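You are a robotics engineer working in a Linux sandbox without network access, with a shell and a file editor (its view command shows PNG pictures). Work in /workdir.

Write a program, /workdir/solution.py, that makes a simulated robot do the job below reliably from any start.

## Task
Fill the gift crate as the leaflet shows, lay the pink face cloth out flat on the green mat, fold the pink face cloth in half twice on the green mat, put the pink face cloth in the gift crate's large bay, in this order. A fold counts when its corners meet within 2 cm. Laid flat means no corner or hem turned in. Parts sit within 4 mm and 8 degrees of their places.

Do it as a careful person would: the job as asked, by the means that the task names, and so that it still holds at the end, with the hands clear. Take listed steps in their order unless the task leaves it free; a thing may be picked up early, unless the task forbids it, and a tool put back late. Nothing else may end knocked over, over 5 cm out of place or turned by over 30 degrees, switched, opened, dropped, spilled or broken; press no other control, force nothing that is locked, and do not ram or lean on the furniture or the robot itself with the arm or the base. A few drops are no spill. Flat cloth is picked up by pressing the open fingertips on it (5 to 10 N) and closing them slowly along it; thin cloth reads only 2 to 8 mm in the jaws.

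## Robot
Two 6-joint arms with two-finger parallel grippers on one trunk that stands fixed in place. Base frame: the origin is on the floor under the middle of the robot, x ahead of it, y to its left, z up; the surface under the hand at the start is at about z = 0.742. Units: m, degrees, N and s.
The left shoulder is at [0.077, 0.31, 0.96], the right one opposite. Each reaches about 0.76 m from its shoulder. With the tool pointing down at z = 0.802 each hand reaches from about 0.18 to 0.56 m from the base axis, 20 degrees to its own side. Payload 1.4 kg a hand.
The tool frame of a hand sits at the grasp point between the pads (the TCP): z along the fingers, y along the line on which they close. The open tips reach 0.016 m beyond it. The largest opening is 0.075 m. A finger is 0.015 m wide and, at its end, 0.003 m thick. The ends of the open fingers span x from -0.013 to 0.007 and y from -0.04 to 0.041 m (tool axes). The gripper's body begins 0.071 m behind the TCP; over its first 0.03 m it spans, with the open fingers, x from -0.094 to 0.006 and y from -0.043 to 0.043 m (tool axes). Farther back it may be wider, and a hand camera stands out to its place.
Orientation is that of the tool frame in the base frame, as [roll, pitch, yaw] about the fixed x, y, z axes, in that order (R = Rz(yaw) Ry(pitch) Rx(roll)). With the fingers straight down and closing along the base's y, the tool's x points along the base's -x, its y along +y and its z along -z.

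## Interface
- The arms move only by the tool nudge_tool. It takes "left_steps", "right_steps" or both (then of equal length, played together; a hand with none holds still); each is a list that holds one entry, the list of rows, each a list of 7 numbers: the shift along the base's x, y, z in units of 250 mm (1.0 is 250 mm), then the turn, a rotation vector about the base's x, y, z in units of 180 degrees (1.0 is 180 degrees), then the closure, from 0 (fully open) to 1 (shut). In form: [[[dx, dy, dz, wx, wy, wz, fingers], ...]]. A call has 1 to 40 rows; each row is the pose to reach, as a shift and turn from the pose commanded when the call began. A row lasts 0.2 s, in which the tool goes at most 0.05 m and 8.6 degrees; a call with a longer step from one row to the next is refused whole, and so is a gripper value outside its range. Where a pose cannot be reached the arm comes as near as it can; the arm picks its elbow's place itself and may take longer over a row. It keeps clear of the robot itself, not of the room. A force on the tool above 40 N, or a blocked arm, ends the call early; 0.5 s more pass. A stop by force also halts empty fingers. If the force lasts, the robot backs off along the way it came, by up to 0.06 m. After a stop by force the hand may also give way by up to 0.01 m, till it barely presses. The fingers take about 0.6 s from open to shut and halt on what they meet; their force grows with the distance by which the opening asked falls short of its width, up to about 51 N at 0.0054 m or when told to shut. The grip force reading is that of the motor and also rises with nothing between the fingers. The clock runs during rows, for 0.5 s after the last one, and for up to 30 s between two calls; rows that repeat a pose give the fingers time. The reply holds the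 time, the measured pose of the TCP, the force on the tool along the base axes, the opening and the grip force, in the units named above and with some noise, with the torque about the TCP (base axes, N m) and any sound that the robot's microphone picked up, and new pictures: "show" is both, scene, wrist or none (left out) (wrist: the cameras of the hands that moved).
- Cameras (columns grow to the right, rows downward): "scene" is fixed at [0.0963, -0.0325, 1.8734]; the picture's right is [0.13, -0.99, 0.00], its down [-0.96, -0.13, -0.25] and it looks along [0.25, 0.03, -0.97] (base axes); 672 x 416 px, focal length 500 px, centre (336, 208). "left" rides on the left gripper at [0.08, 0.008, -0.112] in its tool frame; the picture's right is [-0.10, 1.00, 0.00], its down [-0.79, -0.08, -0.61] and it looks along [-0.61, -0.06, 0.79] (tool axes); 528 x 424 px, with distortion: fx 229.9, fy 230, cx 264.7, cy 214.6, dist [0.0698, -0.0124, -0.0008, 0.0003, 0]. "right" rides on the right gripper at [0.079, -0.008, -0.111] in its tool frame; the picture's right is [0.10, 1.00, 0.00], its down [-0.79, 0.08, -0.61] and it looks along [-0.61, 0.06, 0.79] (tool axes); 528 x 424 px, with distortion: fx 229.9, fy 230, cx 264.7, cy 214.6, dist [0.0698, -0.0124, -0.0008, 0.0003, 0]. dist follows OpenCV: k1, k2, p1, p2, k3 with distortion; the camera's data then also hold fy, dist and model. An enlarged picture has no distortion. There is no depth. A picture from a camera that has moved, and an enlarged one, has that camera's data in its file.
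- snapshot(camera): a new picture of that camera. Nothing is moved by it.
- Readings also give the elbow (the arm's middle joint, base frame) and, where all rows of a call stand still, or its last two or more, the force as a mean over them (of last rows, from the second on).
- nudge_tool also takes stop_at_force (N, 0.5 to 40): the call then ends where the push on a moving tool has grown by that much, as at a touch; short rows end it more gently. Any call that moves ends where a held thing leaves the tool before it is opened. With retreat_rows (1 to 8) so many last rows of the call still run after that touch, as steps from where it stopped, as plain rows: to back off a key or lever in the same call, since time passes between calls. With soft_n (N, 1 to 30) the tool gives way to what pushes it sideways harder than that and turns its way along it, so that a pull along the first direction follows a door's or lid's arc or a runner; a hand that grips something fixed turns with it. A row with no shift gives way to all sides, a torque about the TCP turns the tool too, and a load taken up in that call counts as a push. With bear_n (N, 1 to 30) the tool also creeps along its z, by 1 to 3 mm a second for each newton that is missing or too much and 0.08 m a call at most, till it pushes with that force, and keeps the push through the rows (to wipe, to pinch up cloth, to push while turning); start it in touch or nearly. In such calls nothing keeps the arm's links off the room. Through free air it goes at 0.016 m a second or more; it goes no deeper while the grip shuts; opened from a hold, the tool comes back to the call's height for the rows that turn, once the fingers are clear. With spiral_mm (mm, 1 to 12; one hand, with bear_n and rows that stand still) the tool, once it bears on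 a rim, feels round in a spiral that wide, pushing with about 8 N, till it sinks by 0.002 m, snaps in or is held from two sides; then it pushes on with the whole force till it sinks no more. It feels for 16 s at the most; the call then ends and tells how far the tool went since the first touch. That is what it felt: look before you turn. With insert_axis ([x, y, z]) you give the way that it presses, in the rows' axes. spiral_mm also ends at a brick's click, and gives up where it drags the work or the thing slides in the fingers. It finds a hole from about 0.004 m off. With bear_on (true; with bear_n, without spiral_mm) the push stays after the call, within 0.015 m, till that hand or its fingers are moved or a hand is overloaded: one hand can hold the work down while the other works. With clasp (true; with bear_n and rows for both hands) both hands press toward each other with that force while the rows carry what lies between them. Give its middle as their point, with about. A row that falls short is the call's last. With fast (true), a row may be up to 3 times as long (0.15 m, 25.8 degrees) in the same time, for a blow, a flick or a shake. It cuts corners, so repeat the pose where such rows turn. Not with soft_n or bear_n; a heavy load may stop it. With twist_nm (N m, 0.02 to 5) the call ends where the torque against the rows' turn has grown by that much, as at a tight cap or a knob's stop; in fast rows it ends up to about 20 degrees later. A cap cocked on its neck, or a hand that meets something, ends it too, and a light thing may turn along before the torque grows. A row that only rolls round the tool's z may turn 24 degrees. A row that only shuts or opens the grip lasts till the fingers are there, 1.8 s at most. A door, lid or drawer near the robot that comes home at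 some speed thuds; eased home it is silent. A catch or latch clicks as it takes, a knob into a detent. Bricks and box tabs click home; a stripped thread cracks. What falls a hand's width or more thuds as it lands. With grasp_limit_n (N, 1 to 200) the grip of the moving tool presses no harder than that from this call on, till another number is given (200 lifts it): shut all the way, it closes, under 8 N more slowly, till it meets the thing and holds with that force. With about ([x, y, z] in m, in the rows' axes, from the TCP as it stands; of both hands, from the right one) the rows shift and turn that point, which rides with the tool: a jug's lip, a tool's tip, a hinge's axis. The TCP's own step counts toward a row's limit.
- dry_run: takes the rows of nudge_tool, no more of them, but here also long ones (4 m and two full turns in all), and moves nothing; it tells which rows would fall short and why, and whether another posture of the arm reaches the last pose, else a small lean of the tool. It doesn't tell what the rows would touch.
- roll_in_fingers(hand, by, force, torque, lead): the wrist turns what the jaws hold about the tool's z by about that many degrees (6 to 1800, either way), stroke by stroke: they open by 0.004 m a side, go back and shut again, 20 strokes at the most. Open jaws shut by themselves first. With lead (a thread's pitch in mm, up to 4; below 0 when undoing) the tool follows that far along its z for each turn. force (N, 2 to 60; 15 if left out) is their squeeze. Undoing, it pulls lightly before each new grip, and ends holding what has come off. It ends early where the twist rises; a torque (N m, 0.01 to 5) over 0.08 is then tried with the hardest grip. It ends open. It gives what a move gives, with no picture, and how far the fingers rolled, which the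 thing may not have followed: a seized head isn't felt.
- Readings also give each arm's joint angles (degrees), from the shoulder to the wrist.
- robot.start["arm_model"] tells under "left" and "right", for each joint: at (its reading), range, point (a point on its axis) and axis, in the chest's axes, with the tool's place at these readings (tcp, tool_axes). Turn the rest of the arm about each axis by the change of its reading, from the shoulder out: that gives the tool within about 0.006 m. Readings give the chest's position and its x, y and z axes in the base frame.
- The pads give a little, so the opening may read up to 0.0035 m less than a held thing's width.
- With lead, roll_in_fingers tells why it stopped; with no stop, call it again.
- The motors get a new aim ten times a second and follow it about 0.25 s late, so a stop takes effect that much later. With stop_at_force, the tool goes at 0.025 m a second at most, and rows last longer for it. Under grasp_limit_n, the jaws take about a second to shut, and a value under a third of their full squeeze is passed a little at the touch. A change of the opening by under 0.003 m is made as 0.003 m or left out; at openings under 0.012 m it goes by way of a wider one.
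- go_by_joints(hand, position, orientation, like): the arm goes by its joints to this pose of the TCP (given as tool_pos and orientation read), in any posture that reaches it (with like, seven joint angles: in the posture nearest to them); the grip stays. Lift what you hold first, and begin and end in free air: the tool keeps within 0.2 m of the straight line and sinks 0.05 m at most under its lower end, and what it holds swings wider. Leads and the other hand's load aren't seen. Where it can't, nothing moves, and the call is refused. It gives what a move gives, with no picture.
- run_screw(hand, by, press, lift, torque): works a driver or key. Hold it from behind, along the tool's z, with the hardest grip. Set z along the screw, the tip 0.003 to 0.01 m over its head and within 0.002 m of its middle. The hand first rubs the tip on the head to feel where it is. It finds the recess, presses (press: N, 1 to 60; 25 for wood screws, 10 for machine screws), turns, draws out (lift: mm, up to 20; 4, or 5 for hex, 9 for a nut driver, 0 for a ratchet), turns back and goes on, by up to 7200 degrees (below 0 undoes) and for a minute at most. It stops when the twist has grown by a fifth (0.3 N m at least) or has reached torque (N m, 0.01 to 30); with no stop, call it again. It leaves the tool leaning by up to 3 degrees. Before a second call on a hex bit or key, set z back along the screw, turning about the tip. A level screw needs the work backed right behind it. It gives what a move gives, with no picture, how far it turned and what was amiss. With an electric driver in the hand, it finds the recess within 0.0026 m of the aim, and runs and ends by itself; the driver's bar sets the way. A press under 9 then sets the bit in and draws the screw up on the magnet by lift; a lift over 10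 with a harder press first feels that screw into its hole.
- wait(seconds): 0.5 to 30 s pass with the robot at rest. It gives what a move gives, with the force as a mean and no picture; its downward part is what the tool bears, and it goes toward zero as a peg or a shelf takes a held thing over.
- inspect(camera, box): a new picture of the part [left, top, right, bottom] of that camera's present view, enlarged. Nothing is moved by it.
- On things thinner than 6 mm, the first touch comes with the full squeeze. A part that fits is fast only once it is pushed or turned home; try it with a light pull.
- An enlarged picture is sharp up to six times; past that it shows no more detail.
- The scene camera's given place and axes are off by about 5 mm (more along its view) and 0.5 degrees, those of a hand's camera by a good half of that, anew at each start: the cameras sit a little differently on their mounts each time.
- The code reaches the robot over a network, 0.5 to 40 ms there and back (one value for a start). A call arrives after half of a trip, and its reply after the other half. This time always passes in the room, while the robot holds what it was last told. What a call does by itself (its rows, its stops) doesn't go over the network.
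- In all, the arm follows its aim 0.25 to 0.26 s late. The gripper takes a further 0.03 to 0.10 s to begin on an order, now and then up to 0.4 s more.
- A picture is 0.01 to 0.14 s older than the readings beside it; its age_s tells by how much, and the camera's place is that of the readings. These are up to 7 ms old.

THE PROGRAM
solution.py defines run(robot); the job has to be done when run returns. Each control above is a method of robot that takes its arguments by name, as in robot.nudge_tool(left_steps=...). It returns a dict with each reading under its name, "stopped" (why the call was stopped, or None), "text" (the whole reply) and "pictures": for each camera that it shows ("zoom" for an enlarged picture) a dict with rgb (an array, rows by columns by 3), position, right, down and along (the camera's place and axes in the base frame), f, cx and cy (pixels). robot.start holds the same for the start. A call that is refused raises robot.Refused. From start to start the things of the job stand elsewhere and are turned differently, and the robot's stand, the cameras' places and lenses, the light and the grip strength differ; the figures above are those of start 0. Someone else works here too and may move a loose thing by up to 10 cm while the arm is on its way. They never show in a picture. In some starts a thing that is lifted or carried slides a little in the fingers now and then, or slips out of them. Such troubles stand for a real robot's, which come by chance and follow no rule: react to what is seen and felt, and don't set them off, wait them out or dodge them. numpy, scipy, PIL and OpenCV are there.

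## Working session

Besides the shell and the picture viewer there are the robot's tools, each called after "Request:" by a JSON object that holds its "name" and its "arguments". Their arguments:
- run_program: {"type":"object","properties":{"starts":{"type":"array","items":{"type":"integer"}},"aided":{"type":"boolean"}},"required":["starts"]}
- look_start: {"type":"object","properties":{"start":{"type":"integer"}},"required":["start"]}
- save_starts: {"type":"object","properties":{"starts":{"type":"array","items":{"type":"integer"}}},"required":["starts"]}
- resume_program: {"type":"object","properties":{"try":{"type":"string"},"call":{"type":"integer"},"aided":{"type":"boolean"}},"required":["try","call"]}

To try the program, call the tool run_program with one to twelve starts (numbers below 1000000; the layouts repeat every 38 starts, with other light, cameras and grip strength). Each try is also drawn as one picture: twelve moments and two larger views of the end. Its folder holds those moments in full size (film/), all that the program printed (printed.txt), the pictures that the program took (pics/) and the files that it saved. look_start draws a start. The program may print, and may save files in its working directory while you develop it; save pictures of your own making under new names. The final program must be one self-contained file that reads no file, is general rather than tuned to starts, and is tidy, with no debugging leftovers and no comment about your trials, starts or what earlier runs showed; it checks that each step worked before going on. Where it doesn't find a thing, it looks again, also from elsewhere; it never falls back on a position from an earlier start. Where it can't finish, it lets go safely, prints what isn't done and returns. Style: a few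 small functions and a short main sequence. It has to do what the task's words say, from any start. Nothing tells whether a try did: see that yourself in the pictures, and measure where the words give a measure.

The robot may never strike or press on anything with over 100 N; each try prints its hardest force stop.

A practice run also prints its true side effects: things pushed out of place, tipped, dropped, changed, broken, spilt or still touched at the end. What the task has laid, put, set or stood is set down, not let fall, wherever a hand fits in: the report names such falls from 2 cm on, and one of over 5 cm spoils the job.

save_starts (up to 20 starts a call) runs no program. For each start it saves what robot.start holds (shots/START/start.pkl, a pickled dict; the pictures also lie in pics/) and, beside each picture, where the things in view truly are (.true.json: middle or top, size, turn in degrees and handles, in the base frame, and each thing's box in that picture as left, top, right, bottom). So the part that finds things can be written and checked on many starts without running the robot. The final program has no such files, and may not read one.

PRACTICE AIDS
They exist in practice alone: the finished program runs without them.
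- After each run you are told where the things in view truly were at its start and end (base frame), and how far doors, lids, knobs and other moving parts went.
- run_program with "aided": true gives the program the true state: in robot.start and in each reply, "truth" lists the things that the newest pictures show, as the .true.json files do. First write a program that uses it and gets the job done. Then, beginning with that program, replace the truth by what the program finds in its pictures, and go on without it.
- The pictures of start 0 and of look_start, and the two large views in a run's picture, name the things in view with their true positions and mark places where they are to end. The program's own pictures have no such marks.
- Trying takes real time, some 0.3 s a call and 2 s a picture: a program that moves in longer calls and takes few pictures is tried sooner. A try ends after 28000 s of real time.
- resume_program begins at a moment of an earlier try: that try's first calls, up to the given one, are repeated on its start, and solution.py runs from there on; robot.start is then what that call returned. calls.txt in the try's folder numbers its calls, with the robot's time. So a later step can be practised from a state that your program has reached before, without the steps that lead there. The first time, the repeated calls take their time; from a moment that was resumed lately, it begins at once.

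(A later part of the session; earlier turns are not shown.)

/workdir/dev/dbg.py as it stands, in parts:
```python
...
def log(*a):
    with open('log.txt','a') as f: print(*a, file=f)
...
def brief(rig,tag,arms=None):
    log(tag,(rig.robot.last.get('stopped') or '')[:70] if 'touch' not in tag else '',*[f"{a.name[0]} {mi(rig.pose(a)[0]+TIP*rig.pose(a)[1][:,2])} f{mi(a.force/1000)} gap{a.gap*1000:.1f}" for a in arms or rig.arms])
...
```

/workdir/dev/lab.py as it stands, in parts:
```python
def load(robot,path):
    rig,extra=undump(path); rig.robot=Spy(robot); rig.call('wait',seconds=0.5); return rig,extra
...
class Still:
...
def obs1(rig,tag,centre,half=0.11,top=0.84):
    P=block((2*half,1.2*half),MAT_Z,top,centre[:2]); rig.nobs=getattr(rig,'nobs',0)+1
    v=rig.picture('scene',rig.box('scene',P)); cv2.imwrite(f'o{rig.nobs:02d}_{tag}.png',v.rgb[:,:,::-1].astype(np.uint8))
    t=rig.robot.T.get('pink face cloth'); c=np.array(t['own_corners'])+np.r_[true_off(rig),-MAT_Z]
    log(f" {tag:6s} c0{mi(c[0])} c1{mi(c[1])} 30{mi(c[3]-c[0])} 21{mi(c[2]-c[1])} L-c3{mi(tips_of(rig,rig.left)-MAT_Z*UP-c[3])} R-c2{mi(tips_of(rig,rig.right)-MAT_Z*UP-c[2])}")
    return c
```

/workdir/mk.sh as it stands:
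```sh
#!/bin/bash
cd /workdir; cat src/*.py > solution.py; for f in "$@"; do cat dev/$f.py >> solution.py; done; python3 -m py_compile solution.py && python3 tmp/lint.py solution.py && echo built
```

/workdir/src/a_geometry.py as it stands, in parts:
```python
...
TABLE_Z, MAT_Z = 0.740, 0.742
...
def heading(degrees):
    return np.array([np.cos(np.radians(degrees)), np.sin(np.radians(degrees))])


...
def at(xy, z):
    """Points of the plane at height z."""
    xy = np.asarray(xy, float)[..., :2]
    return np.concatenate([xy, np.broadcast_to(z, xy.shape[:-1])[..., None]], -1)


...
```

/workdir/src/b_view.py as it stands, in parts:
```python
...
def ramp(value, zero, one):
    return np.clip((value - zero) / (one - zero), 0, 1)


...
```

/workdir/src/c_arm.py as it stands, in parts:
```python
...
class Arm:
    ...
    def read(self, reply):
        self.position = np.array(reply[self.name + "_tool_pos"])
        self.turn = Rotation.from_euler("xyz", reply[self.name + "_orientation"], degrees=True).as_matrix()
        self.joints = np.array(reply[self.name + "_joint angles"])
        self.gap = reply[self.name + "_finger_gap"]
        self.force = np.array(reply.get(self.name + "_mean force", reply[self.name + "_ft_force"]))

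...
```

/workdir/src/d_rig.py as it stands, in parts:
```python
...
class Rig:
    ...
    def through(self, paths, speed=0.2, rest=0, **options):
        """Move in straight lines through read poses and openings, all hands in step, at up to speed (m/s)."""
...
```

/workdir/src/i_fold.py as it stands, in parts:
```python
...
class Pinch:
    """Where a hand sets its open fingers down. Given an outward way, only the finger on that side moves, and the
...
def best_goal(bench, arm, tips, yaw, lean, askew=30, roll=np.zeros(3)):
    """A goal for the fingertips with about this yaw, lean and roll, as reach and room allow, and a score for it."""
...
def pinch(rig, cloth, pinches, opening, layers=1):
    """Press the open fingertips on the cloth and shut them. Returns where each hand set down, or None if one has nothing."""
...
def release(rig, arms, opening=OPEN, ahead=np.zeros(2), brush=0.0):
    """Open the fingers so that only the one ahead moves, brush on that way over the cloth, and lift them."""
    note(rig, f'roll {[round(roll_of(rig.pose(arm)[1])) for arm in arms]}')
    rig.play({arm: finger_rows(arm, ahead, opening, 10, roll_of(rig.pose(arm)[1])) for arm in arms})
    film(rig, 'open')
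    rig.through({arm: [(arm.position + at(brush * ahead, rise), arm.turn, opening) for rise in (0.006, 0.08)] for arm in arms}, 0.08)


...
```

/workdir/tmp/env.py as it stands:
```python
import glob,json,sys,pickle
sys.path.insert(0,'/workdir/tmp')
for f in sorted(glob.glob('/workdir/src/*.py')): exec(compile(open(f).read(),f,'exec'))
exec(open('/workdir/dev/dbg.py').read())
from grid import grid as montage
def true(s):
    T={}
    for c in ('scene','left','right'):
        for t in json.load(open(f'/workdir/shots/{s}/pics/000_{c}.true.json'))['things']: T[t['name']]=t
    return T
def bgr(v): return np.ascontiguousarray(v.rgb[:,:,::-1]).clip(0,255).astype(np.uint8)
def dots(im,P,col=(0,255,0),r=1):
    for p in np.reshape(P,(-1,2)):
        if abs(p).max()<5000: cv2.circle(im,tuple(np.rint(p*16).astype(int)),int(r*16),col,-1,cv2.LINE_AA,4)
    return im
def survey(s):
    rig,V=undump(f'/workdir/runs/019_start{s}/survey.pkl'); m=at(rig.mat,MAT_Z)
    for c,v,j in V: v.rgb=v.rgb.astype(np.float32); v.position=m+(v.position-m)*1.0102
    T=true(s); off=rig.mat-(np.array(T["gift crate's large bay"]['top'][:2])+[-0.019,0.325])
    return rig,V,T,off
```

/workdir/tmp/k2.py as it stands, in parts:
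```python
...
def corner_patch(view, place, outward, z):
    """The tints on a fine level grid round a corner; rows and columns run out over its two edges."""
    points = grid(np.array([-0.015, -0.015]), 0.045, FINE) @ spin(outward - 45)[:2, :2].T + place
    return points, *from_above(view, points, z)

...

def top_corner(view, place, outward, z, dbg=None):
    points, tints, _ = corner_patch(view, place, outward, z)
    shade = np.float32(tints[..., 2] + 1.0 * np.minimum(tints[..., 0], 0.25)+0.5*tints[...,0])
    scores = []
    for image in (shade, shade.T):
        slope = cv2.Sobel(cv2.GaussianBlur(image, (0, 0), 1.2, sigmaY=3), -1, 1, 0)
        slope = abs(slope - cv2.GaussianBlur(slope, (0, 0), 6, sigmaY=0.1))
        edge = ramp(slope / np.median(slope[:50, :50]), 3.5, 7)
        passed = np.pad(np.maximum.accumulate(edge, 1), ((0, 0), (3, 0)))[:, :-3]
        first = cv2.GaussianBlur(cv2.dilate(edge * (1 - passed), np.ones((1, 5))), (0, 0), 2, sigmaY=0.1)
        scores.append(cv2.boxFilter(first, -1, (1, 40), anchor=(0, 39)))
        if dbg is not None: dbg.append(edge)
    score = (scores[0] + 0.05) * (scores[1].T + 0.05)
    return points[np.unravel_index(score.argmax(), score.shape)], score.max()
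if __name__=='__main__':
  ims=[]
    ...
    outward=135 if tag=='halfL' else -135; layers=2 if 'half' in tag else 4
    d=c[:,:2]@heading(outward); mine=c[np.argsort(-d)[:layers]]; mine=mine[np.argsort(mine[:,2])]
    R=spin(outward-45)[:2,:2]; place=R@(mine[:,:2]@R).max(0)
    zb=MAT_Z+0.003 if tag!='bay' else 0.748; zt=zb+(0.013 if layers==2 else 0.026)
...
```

View /workdir/tmp/a.png

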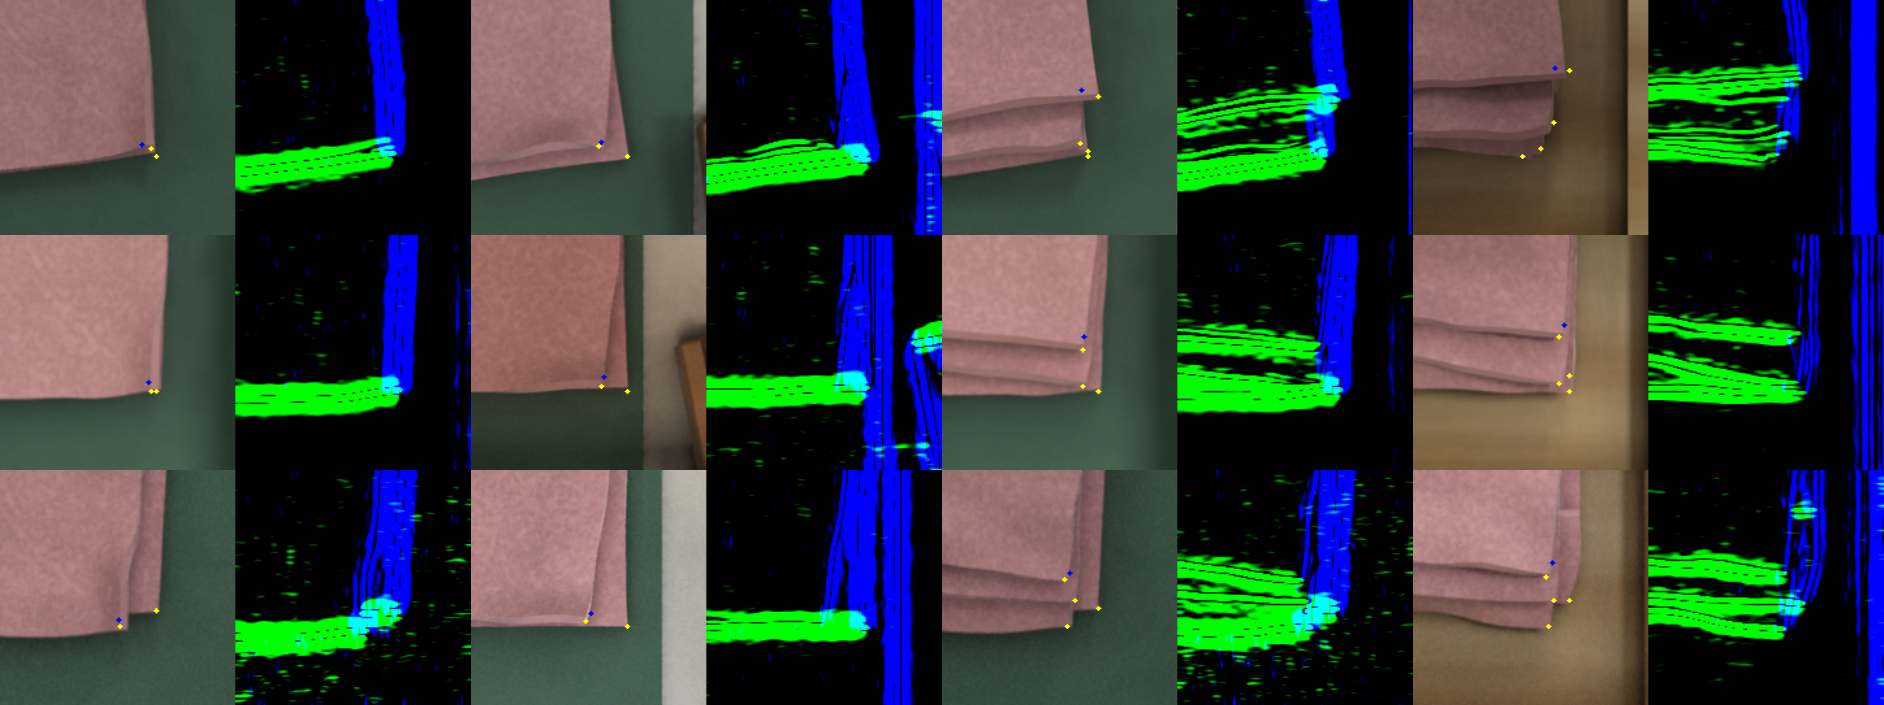

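```bash
cd /workdir; python3 - <<'E'
p='tmp/k2.py'; s=open(p).read()
a=s.index('def top_corner'); b=s.index("if __name__")
s=s[:a]+'''def top_corner(view, place, outward, z, dbg=None):
    points, tints, _ = corner_patch(view, place, outward, z)
    shade, scores = np.float32(tints[..., 2] + 0.7 * tints[..., 0]), []
    for image in (shade, shade.T):
        slope = abs(cv2.Sobel(cv2.GaussianBlur(image, (0, 0), 1.2, sigmaY=3), -1, 1, 0))
        sharp = cv2.morphologyEx(slope, cv2.MORPH_TOPHAT, np.ones((1, 13))) * (slope == cv2.dilate(slope, np.ones((1, 7))))
        edge = np.float32(ramp(sharp / np.median(slope[:50, :50]), 3.5, 7))
        first = np.diff(np.maximum.accumulate(edge, 1), prepend=np.float32(0))
        scores.append(cv2.filter2D(cv2.GaussianBlur(first, (0, 0), 3, sigmaY=0.1), -1, np.linspace(0, 1, 40)[:, None], anchor=(0, 39)))
        if dbg is not None: dbg.append(edge)
    score = (scores[0] + 0.05) * (scores[1].T + 0.05)
    return points[np.unravel_index(score.argmax(), score.shape)] + 0.002 * heading(outward), score.max()
'''+s[b:]
s=s.replace("mine=mine[np.argsort(mine[:,2])]","mine=mine[np.argsort(mine[:,2])]\n    if layers==4: mine=np.array([mine[0],mine[1],*sorted(mine[2:],key=lambda p:p[1])])")
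open(p,'w').write(s)
E
python3 tmp/k2.py runs/037_start*/k*.pkl | cut -c1-80
```

```text
037_start17/k104_halfR.pkl top [1,-4] 2.24 bot [0,1] box [0,-2] z [0,14] [-3,-3,
037_start17/k115_halfL.pkl top [-1,4] 3.5 bot [0,-1] box [-3,1] z [1,9] [-2,2,-1
037_start17/k156_quarter.pkl top [0,-1] 4.02 bot [1,0] box [5,-3] z [0,8,21,23] 
037_start17/k193_bay.pkl top [1,-3] 6.02 bot [0,1] box [8,-2] z [0,13,31,29] [10
037_start23/k103_halfR.pkl top [-1,-2] 3.61 bot [0,-1] box [-3,-2] z [0,14] [-2,
037_start23/k114_halfL.pkl top [1,2] 3.95 bot [2,0] box [1,1] z [0,15] [-3,5,-10
037_start23/k156_quarter.pkl top [-2,1] 5.32 bot [0,-1] box [-1,-1] z [0,8,16,24
037_start23/k194_bay.pkl top [-3,0] 5.36 bot [1,-3] box [-3,-1] z [0,9,22,31] [-
037_start9/k107_halfR.pkl top [6,-4] 2.05 bot [0,1] box [-2,-3] z [0,14] [-3,-7,
037_start9/k118_halfL.pkl top [1,3] 4.74 bot [0,-1] box [0,0] z [0,14] [-1,1,-10
037_start9/k159_quarter.pkl top [-3,-1] 3.76 bot [0,0] box [-1,-2] z [0,9,14,20]
037_start9/k200_bay.pkl top [-3,1] 5.85 bot [1,0] box [-5,-1] z [0,5,23,30] [-4,
```

View /workdir/tmp/a.png

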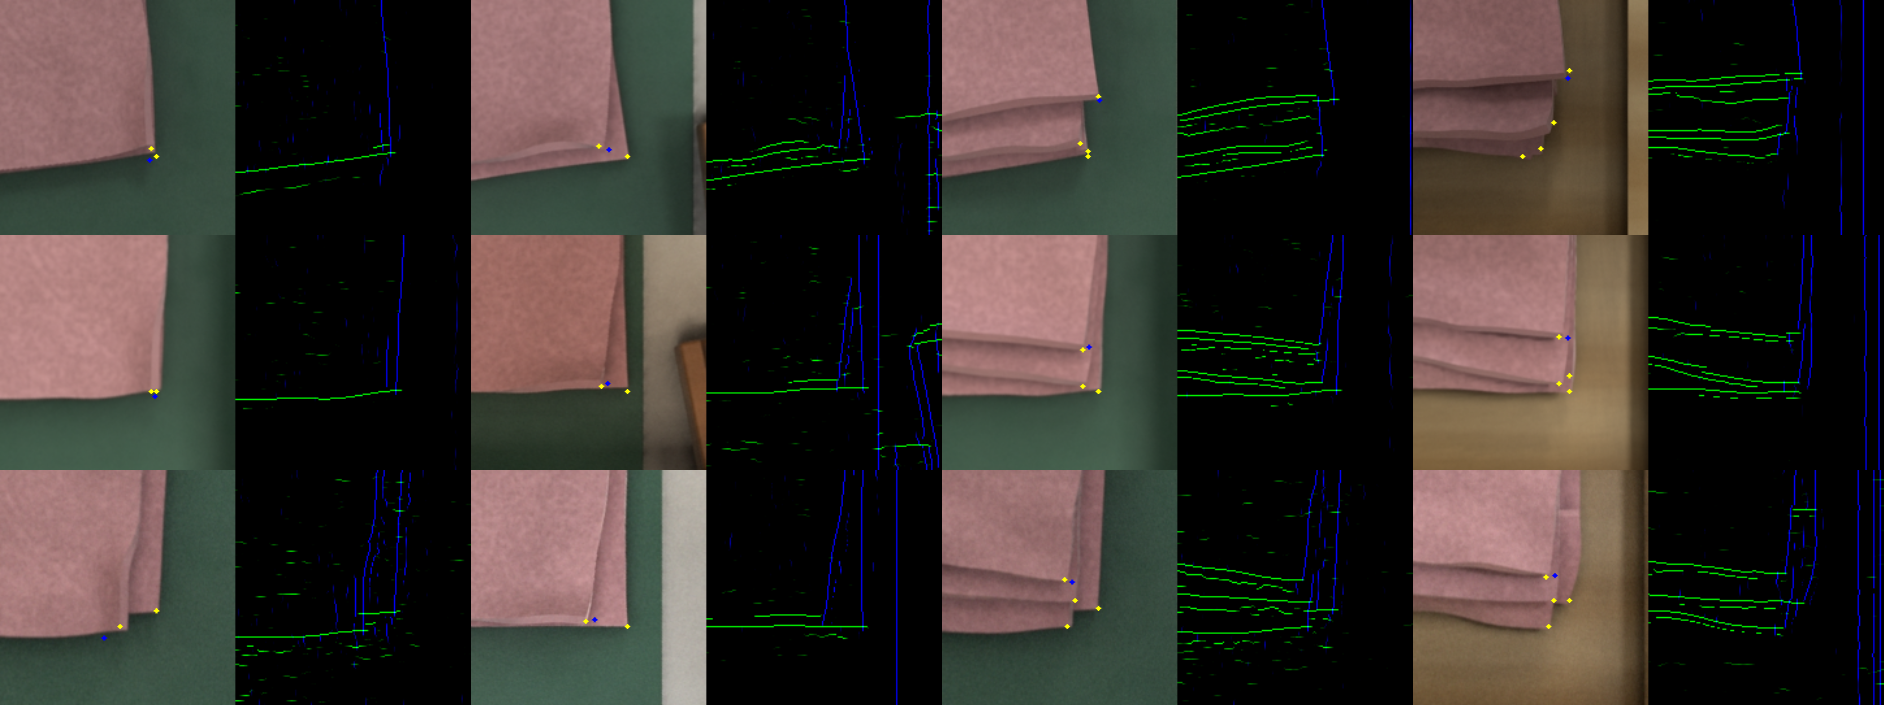

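```bash
cd /workdir; cat dev/lab.py; cat tmp/O; grep STATE runs/037_start{9,23,17}/log.txt; sed -n 95,169p src/c_arm.py
```

```text
def load(robot,path):
    rig,extra=undump(path); rig.robot=Spy(robot); rig.call('wait',seconds=0.5); return rig,extra
def obs(rig,tag,centre=None,arm=None,half=0.1):
    t=rig.robot.T.get('pink face cloth')
    if centre is None: centre=np.array(t['centre'][:2])+true_off(rig)
    P=block((2*half,2*half),MAT_Z,0.82,centre[:2]); rig.nobs=getattr(rig,'nobs',0)+1
    v=rig.picture('scene',rig.box('scene',P)); cv2.imwrite(f'o{rig.nobs:02d}_{tag}.png',v.rgb[:,:,::-1].astype(np.uint8))
    if arm:
        v=rig.picture(arm.name,rig.frames[arm.name]); cv2.imwrite(f'w{rig.nobs:02d}_{tag}.png',v.rgb[:,:,::-1].astype(np.uint8))
    t=rig.robot.T.get('pink face cloth'); c=np.array(t['own_corners']); d=length(c[:,None,:2]-c[None,:,:2])
    log(f" {tag:8s} c1{mi(c[1]-[0,0,MAT_Z])} 2{mi(c[2]-c[1])} 3{mi(c[3]-c[1])} 0{mi(c[0]-c[1])} top {t['top_z']} MAX {d.max()*1000:.0f}")
    return c+np.r_[true_off(rig),0]
class Still:
    def __init__(s,cloth): s.outline=cloth.outline
    def has_moved(s,*a): return False
def show(run,scale=0.4,cols=6):
    pass
def obs1(rig,tag,centre,half=0.11,top=0.84):
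    P=block((2*half,1.2*half),MAT_Z,top,centre[:2]); rig.nobs=getattr(rig,'nobs',0)+1
    v=rig.picture('scene',rig.box('scene',P)); cv2.imwrite(f'o{rig.nobs:02d}_{tag}.png',v.rgb[:,:,::-1].astype(np.uint8))
    t=rig.robot.T.get('pink face cloth'); c=np.array(t['own_corners'])+np.r_[true_off(rig),-MAT_Z]
    log(f" {tag:6s} c0{mi(c[0])} c1{mi(c[1])} 30{mi(c[3]-c[0])} 21{mi(c[2]-c[1])} L-c3{mi(tips_of(rig,rig.left)-MAT_Z*UP-c[3])} R-c2{mi(tips_of(rig,rig.right)-MAT_Z*UP-c[2])}")
    return c
#!/bin/bash
# lab output of the latest run: log + montage
d=$(ls -d /workdir/runs/*|tail -1); grep -vE "draw|touch  [lr]|CLOTH" $d/log.txt | sed -e 's/ f\[[-0-9,]*\]//g' | cut -c1-130; cd /workdir; python3 tmp/grid.py ${1:-5} ${2:-0.45} $(ls $d/o*.png | tail -n +2 | grep -E "${3:-.}")
runs/037_start9/log.txt:STATE flat call 58
runs/037_start9/log.txt:STATE fold1 call 118
runs/037_start9/log.txt:STATE fold2 call 159
runs/037_start9/log.txt:STATE bay call 200
runs/037_start23/log.txt:STATE flat call 56
runs/037_start23/log.txt:STATE fold1 call 114
runs/037_start23/log.txt:STATE fold2 call 156
runs/037_start23/log.txt:STATE bay call 194
runs/037_start17/log.txt:STATE flat call 55
runs/037_start17/log.txt:STATE fold1 call 115
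runs/037_start17/log.txt:STATE fold2 call 156
runs/037_start17/log.txt:STATE bay call 193
            if joints[3] > ELBOW_STRAIGHT + 7 and joints[4] < self.limits[4, 1] - 1.5:
                return tips - TIP * leaning[:, 2], leaning
        return position, turn

    def outward(self, xy):
        return bearing(np.asarray(xy)[:2] - self.base[:2])

    def distance(self, xy):
        return length(np.asarray(xy)[:2] - self.base[:2])


def twist_columns(lines, pivot):
    return np.array([np.r_[np.cross(axis, pivot - point), axis] for point, axis in lines]).T


@dataclass
class Stance:
    """How the unknown errors move one camera in one posture. Twists are a shift of the pivot and a turn."""
    camera: str
    joints: np.ndarray
    shared: np.ndarray
    own: np.ndarray
    play: np.ndarray

    @staticmethod
    def of(camera, pivot, arm=None, joints=np.zeros(7)):
        slide = np.eye(6)[:, :2] * 0.012
        shared = np.c_[slide, twist_columns([([0.4, 0, MAT_Z], UP)], pivot) * 0.02]
        if arm is None:
            return Stance(camera, joints, shared, np.diag([0.006] * 3 + [0.009] * 3), np.diag([1e-4] * 6))
        _, turn, lines = arm.forward(joints)
        jacobian = twist_columns(lines, pivot)
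        mount = np.kron(np.diag([0.007, 0.03]), turn)
        return Stance(camera, joints, shared, np.c_[mount, jacobian * 0.025, np.eye(6)[:, :3] * 0.003],
                      jacobian * np.radians([0.35, 0.35, 0.45, 0.6, 0.7, 0.9]))

    def covariance(self, other):
        common = self.shared @ other.shared.T
        if self.camera != other.camera:
            return common
        apart = length(self.joints - other.joints)
        alike = 1.5 * np.exp(-0.5 * (apart / 60) ** 2) + 0.25 * np.exp(-apart / 6)
        return common + self.own @ other.own.T + alike * self.play @ other.play.T


class Calibration:
    """Learns from pictures of known things how far the cameras are from where they are read (a Gaussian process)."""

    def __init__(self):
        self.records, self.gram, self.weights = [], np.zeros((0, 0)), np.zeros(0)

    def cross(self, stance):
        blocks = [stance.covariance(old) @ root.T for old, root, _ in self.records]
        return np.concatenate(blocks, 1) if blocks else np.zeros((6, 0))

    def twist(self, stance):
        return self.cross(stance) @ self.weights

    def doubt(self, stance):
        cross = self.cross(stance)
        known = cross @ np.linalg.solve(self.gram, cross.T)
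        return stance.covariance(stance) - known + 0.06 * stance.play @ stance.play.T + 1e-8 * np.eye(6)

    def learn(self, stance, correction, information):
        """Take in a fit that corrected twist(stance), made with doubt(stance) as its prior."""
        values, vectors = np.linalg.eigh(information)
        root = (vectors * np.sqrt(np.maximum(values, 1.0))).T
        measured = root @ self.twist(stance) + root @ correction + np.linalg.solve(
            root.T, np.linalg.solve(self.doubt(stance), correction))
        cross = root @ self.cross(stance)
        own = root @ (stance.covariance(stance) + 0.03 * stance.play @ stance.play.T) @ root.T + np.eye(6)
        self.gram = np.block([[self.gram, cross.T], [cross, own]])
        self.records.append((stance, root, measured))
        self.weights = np.linalg.solve(self.gram, np.concatenate([m for _, _, m in self.records]))
```

```bash
cd /workdir; cat > dev/x7.py <<'E'
@guarded
def run(robot):
    rig,(bench,cloth)=load(robot,'/workdir/runs/037_start9/fold1.pkl'); rig.nobs=0
    c=obs1(rig,'start',cloth.middle,0.17)
    for opening,ins,yaw in ((0.02,(0.02,0.024),0),(0.03,(0.02,0.028),0),(0.04,(0.02,0.032),0),(0.03,(0.028,0.02),75),(0.025,(0.012,0.022),0)):
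        log('OPEN',opening,ins,yaw)
        P={arm:Pinch(best_goal(bench,arm,at(c[i,:2]+[ins[0],-arm.side*ins[1]],MAT_Z+0.008),-yaw*arm.side,15,30)[1]) for arm,i in zip(rig.arms,(3,2))}
        if not pinch(rig,Still(cloth),P,opening,2):
            log('miss'); c=obs1(rig,'miss',cloth.middle,0.17); continue
        rig.through({a:[(a.position+[0.02,0,0.05],a.turn,0)] for a in rig.arms},0.1); brief(rig,' up')
        obs1(rig,'up',cloth.middle,0.17)
        rig.through({a:[(a.position-[0.025,0,0.04],a.turn,0)] for a in rig.arms},0.1)
        release(rig,rig.arms,opening+0.01)
        c=obs1(rig,'after',cloth.middle,0.17)
E
./mk.sh dbg lab x7
```

```text
UNDEFINED corner_shift in turn_over 1707
built
```

Request:
{"name": "resume_program", "arguments": {"try": "037_start9", "call": 118, "aided": true}}

```text
start 9: the program ran to its end; ended at 437 s after 92 calls; force stops 0; side effects: none; picture: runs/038_start9/film.png
truly, at the start (base frame, m): soap dish middle [0.24, 0.313, 0.751], turned -13.0 degrees; round soap middle [0.482, 0.246, 0.753], turned 59.0 degrees; bath oil vial middle [0.689, 0.262, 0.776], turned -5.0 degrees; salt jar middle [0.618, 0.141, 0.773], turned 86.0 degrees; pink face cloth middle [0.418, -0.018, 0.762], its own corners [[0.422, 0.049, 0.745], [0.362, -0.03, 0.745], [0.447, -0.151, 0.745], [0.501, 0.052, 0.746]], 34% lying open; green mat top [0.383, 0.025, 0.742], turned 90.0 degrees; gift crate's large bay top [0.402, -0.3, 0.745], turned 90.0 degrees; pink cap middle [0.344, 0.409, 0.753], turned -90.0 degrees; yellow cap middle [0.303, 0.409, 0.753], turned -90.0 degrees; green cap middle [0.262, 0.409, 0.753], turned -90.0 degrees; green cap middle [0.344, 0.45, 0.753], turned -90.0 degrees; yellow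 cap middle [0.303, 0.45, 0.753], turned -90.0 degrees; display sign middle [0.458, 0.45, 0.78], turned -90.0 degrees; cap tray middle [0.303, 0.45, 0.744], turned -90.0 degrees; gift crate middle [0.358, -0.3, 0.756], turned -90.0 degrees; sign rest middle [0.458, 0.45, 0.749], turned -90.0 degrees
truly, at the end (base frame, m): soap dish middle [0.24, 0.313, 0.751], turned -13.0 degrees; round soap middle [0.482, 0.246, 0.753], turned 59.0 degrees; bath oil vial middle [0.689, 0.262, 0.776], turned -5.0 degrees; salt jar middle [0.618, 0.141, 0.773], turned 86.0 degrees; pink face cloth middle [0.306, 0.099, 0.748], its own corners [[0.239, 0.233, 0.746], [0.236, -0.022, 0.746], [0.257, -0.042, 0.751], [0.234, 0.218, 0.753]], 52% lying open; green mat top [0.383, 0.025, 0.742], turned 90.0 degrees; gift crate's large bay top [0.402, -0.3, 0.745], turned 90.0 degrees; green cap middle [0.262, 0.409, 0.753], turned -90.0 degrees; yellow cap middle [0.303, 0.409, 0.753], turned -90.0 degrees; pink cap middle [0.344, 0.409, 0.753], turned -90.0 degrees; gift crate middle [0.358, -0.3, 0.756], turned -90.0 degrees; yellow cap middle [0.303, 0.45, 0.753], turned -90.0 degrees; cap tray middle [0.303, 0.45, 0.744], turned -90.0 degrees; green cap middle [0.344, 0.45, 0.753], turned -90.0 degrees; green cap middle [0.303, 0.491, 0.753], turned -90.0 degrees; pink cap middle [0.344, 0.491, 0.753], turned -90.0 degrees
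```

```bash
cd /workdir; tmp/O 4 0.5 | grep -v "film\|roll"
```

```text
 start  c0[257,216,3] c1[263,-51,3] 30[2,-16,14] 21[14,-6,14] L-c3[-8,28,119] R-c2[-46,-487,207]
OPEN 0.02 (0.02, 0.024) 0
  TEXT 15 nudge_tool stopped in row 8 (right hand): the held thing left the tool; the commanded pose is now the measured one
 shut  l [278,175,749] gap1.3 r [297,-29,749] gap0.0
miss
 miss   c0[256,197,3] c1[262,-70,3] 30[-1,-14,13] 21[11,-11,11] L-c3[22,-9,68] R-c2[25,53,69]
OPEN 0.03 (0.02, 0.028) 0
 shut  l [274,154,749] gap0.0 r [294,-48,748] gap3.7
miss
 miss   c0[257,217,3] c1[258,-49,3] 30[-1,-13,14] 21[11,-9,7] L-c3[24,-52,67] R-c2[27,10,72]
OPEN 0.04 (0.02, 0.032) 0
  TEXT 48 nudge_tool stopped in row 9 (right hand): the held thing left the tool; the commanded pose is now the measured one
  TEXT 49 nudge_tool stopped in row 4 (right hand): the held thing left the tool; the commanded pose is now the measured one
 shut  l [275,165,751] gap8.6 r [285,-17,749] gap3.8
 up  l [299,164,796] gap7.8 r [309,-15,791] gap3.7
 up     c0[276,176,25] c1[253,-27,3] 30[0,2,19] 21[36,2,35] L-c3[23,-14,10] R-c2[20,10,11]
 after  c0[246,217,3] c1[248,-34,3] 30[-1,-11,9] 21[15,8,7] L-c3[28,-42,82] R-c2[20,9,80]
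OPEN 0.03 (0.028, 0.02) 75
 shut  l [275,186,750] gap5.6 r [289,-7,750] gap6.7
 up  l [295,186,796] gap5.4 r [310,-8,794] gap6.7
 up     c0[276,214,52] c1[282,-27,18] 30[-4,-11,-4] 21[4,-4,28] L-c3[23,-17,6] R-c2[24,23,6]
 after  c0[240,217,4] c1[236,-36,3] 30[-9,-14,6] 21[21,-22,2] L-c3[38,-18,85] R-c2[29,53,88]
OPEN 0.025 (0.012, 0.022) 0
  TEXT 87 nudge_tool stopped in row 9 (right hand): the held thing left the tool; the commanded pose is now the measured one
 shut  l [236,182,749] gap1.4 r [262,-34,747] gap1.6
miss
 miss   c0[236,233,4] c1[233,-22,4] 30[-5,-15,7] 21[21,-20,5] L-c3[11,-38,71] R-c2[12,12,69]
```

View /workdir/tmp/a.png

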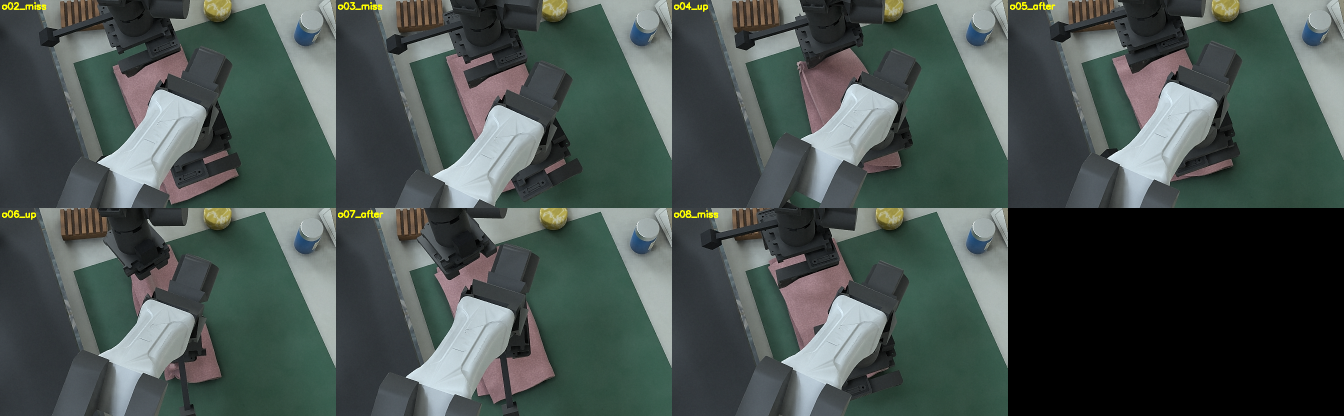

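```bash
cd /workdir; sed -n 1,94p src/c_arm.py; grep -n "grips" runs/037_start1/log.txt; grep -n " touch" runs/037_start1/log.txt | cut -c1-150
```

```text
# ---------------------------------------------------------------- arms

JOINTS = [0, 1, 3, 4, 5, 6]  # the third reading belongs to no joint
UPPER_ARM, FOREARM, WRIST, HAND, HAND_OFFSET, ELBOW_STRAIGHT = 0.2638, 0.2522, 0.0743, 0.165, 0.0441, 13.6
CAMERA = np.array([0.08, 0.0, -0.112])
FINGER_EDGE = np.array([[0.0056, 0.0080, -0.012], [0.0056, 0.0055, 0.002], [0.0056, 0.0030, 0.016],
                        [0.0056, 0.0006, 0.016], [-0.0018, -0.0002, 0.016], [-0.022, 0.0007, 0.0]])
FINGER_BASE = np.array([[0.0056, 0.024, -0.05], [0.0056, 0.027, -0.065], [0.0056, 0.0, -0.065], [-0.08, 0.0, -0.05]])
PALM = np.array(list(itertools.product((-0.094, 0.006), (-0.048, 0.048), (-0.06, -0.15))))


def both_fingers(points, gap):
    one = points + [0, gap / 2, 0]
    return one, one * [1, -1, 1]


def hand_points(position, turn, opening=OPEN):
    """Points on a hand at this pose, and how far the hand reaches round each."""
    corners = np.r_[FINGER_EDGE[[4, 2, 0]], FINGER_BASE[[1, 3]], FINGER_EDGE[5:]]
    finger = np.r_[corners, polyline(corners, 3)[:, 0]]
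    points = np.r_[np.linspace(CAMERA, [0.115, 0, -0.16], 3), np.linspace([-0.044, 0, -0.11], [-0.044, 0, -0.24], 3),
                   np.concatenate(both_fingers(finger, opening)), [[0.042, 0, -0.07]],
                   PALM[::2], polyline(PALM[[0, 4, 6, 2]], 4)[:, 0]]
    return position + points @ turn.T, np.r_[[0.022] * 3, [0.04] * 3, np.zeros(len(points) - 6)]


class Arm:
    """Kinematics and the latest readings of one arm."""

    def __init__(self, name, start):
        model, chest = start["arm_model"][name], np.array(start["chest position"])
        self.name, self.side = name, 1 if name == "left" else -1
        self.zero, self.limits = np.array(model["at"]), np.array(model["range"])
        self.points, self.axes = np.array(model["point"]) + chest, np.array(model["axis"], float)
        self.home = np.array(model["tcp"]) + chest, np.array(model["tool_axes"]).T
        self.base = at(self.points[0], self.points[1, 2])
        self.opening = OPEN
        self.finger_fits = [(np.zeros(3), np.eye(3) / 0.003 ** 2)]
        self.read(start)
        camera = start["pictures"][name]
        self.mount = (self.turn.T @ (camera["position"] - self.position),
                      self.turn.T @ np.stack([camera["right"], camera["down"], camera["along"]], 1))

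    def read(self, reply):
        self.position = np.array(reply[self.name + "_tool_pos"])
        self.turn = Rotation.from_euler("xyz", reply[self.name + "_orientation"], degrees=True).as_matrix()
        self.joints = np.array(reply[self.name + "_joint angles"])
        self.gap = reply[self.name + "_finger_gap"]
        self.force = np.array(reply.get(self.name + "_mean force", reply[self.name + "_ft_force"]))

    @property
    def finger_offset(self):
        """Where the fingers are seen by the hand's camera, against where they should be (tool axes)."""
        return np.linalg.solve(sum(w for _, w in self.finger_fits), sum(w @ x for x, w in self.finger_fits))

    def forward(self, joints):
        """The tool's position and axes, and a point and the axis of each joint."""
        turn, shift, lines = np.eye(3), np.zeros(3), []
        for i in JOINTS:
            lines.append((turn @ self.points[i] + shift, turn @ self.axes[i]))
            step = rot(self.axes[i] * np.radians(joints[i] - self.zero[i]))
            turn, shift = turn @ step, shift + turn @ (self.points[i] - step @ self.points[i])
        return turn @ self.home[0] + shift, turn @ self.home[1], lines

    def inverse(self, position, turn):
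        """Joint angles for a pose; beyond reach the elbow's angle falls below straight."""
        along = turn[:, 2]
        wrist = position - HAND * along - HAND_OFFSET * turn[:, 0] - self.base
        out = unit(at(wrist, 0.0))
        pitch = np.arctan2(along @ out, along[2]) % (2 * np.pi)
        r, h = wrist @ out - 0.02 - WRIST * np.sin(pitch), wrist[2] - WRIST * np.cos(pitch)
        cosine = np.clip((r * r + h * h - UPPER_ARM ** 2 - FOREARM ** 2) / (2 * UPPER_ARM * FOREARM), -1, None)
        bend = np.arccos(min(cosine, 1))
        shoulder = np.degrees(np.arctan2(r, h) - np.arctan2(FOREARM * np.sin(bend), UPPER_ARM + FOREARM * np.cos(bend)))
        elbow = np.degrees(bend) + ELBOW_STRAIGHT - 60 * max(cosine - 1, 0)
        yaw_axis = np.cos(pitch) * out - np.sin(pitch) * UP
        roll = np.degrees(np.arctan2(np.cross(yaw_axis, turn[:, 0]) @ along, yaw_axis @ turn[:, 0]))
        swing = np.degrees(np.arcsin(np.clip(along @ np.cross(UP, out), -1, 1)))
        return np.array([-self.side * bearing(out), shoulder, 0, elbow, np.degrees(pitch) - shoulder - elbow,
                         90 + self.side * swing, -self.side * roll])

    def slack(self, position, turn):
        """Degrees left to the nearest joint limit or to a stretched elbow; below zero the pose is out of reach."""
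        joints = self.inverse(position, turn)
        room = np.minimum(joints - self.limits[:, 0], self.limits[:, 1] - joints)[JOINTS]
        return min(room.min(), (joints[3] - ELBOW_STRAIGHT - 6) / 2)

    def within_reach(self, position, turn):
        """This pose, or where it is too far, the same place of the fingertips with the tool leaning outward."""
        tips, axis = position + TIP * turn[:, 2], np.cross(unit(at(position - self.base, 0.0)), UP)
        for tilt in np.radians(np.arange(0, 40, 0.5)):
            leaning = rot(tilt * axis) @ turn
            joints = self.inverse(tips - TIP * leaning[:, 2], leaning)
2: 22    36 grips [(4.84, 1), (3.94, -1), (3.91, -1), (3.55, 1)]
10: 55   116 grips [(5.09, 1), (4.9, 1), (4.89, -1), (4.62, 1)]
23: 86   177 grips [(5.04, 1), (5.02, 1), (4.91, -1), (4.85, -1)]
3: touch  l [449,241,748] f[-1,0,1] gap39.5 r [445,78,749] f[-5,-5,2] gap40.3
15: touch  l [502,3,792] f[0,-1,0] gap39.9 r [287,-1,748] f[0,2,3] gap39.9
24: touch  l [498,1,748] f[0,0,2] gap50.5 r [288,11,748] f[-2,-1,2] gap50.2
32: touch  l [518,217,748] f[1,0,2] gap39.9 r [519,-3,749] f[-7,-3,1] gap39.9
```

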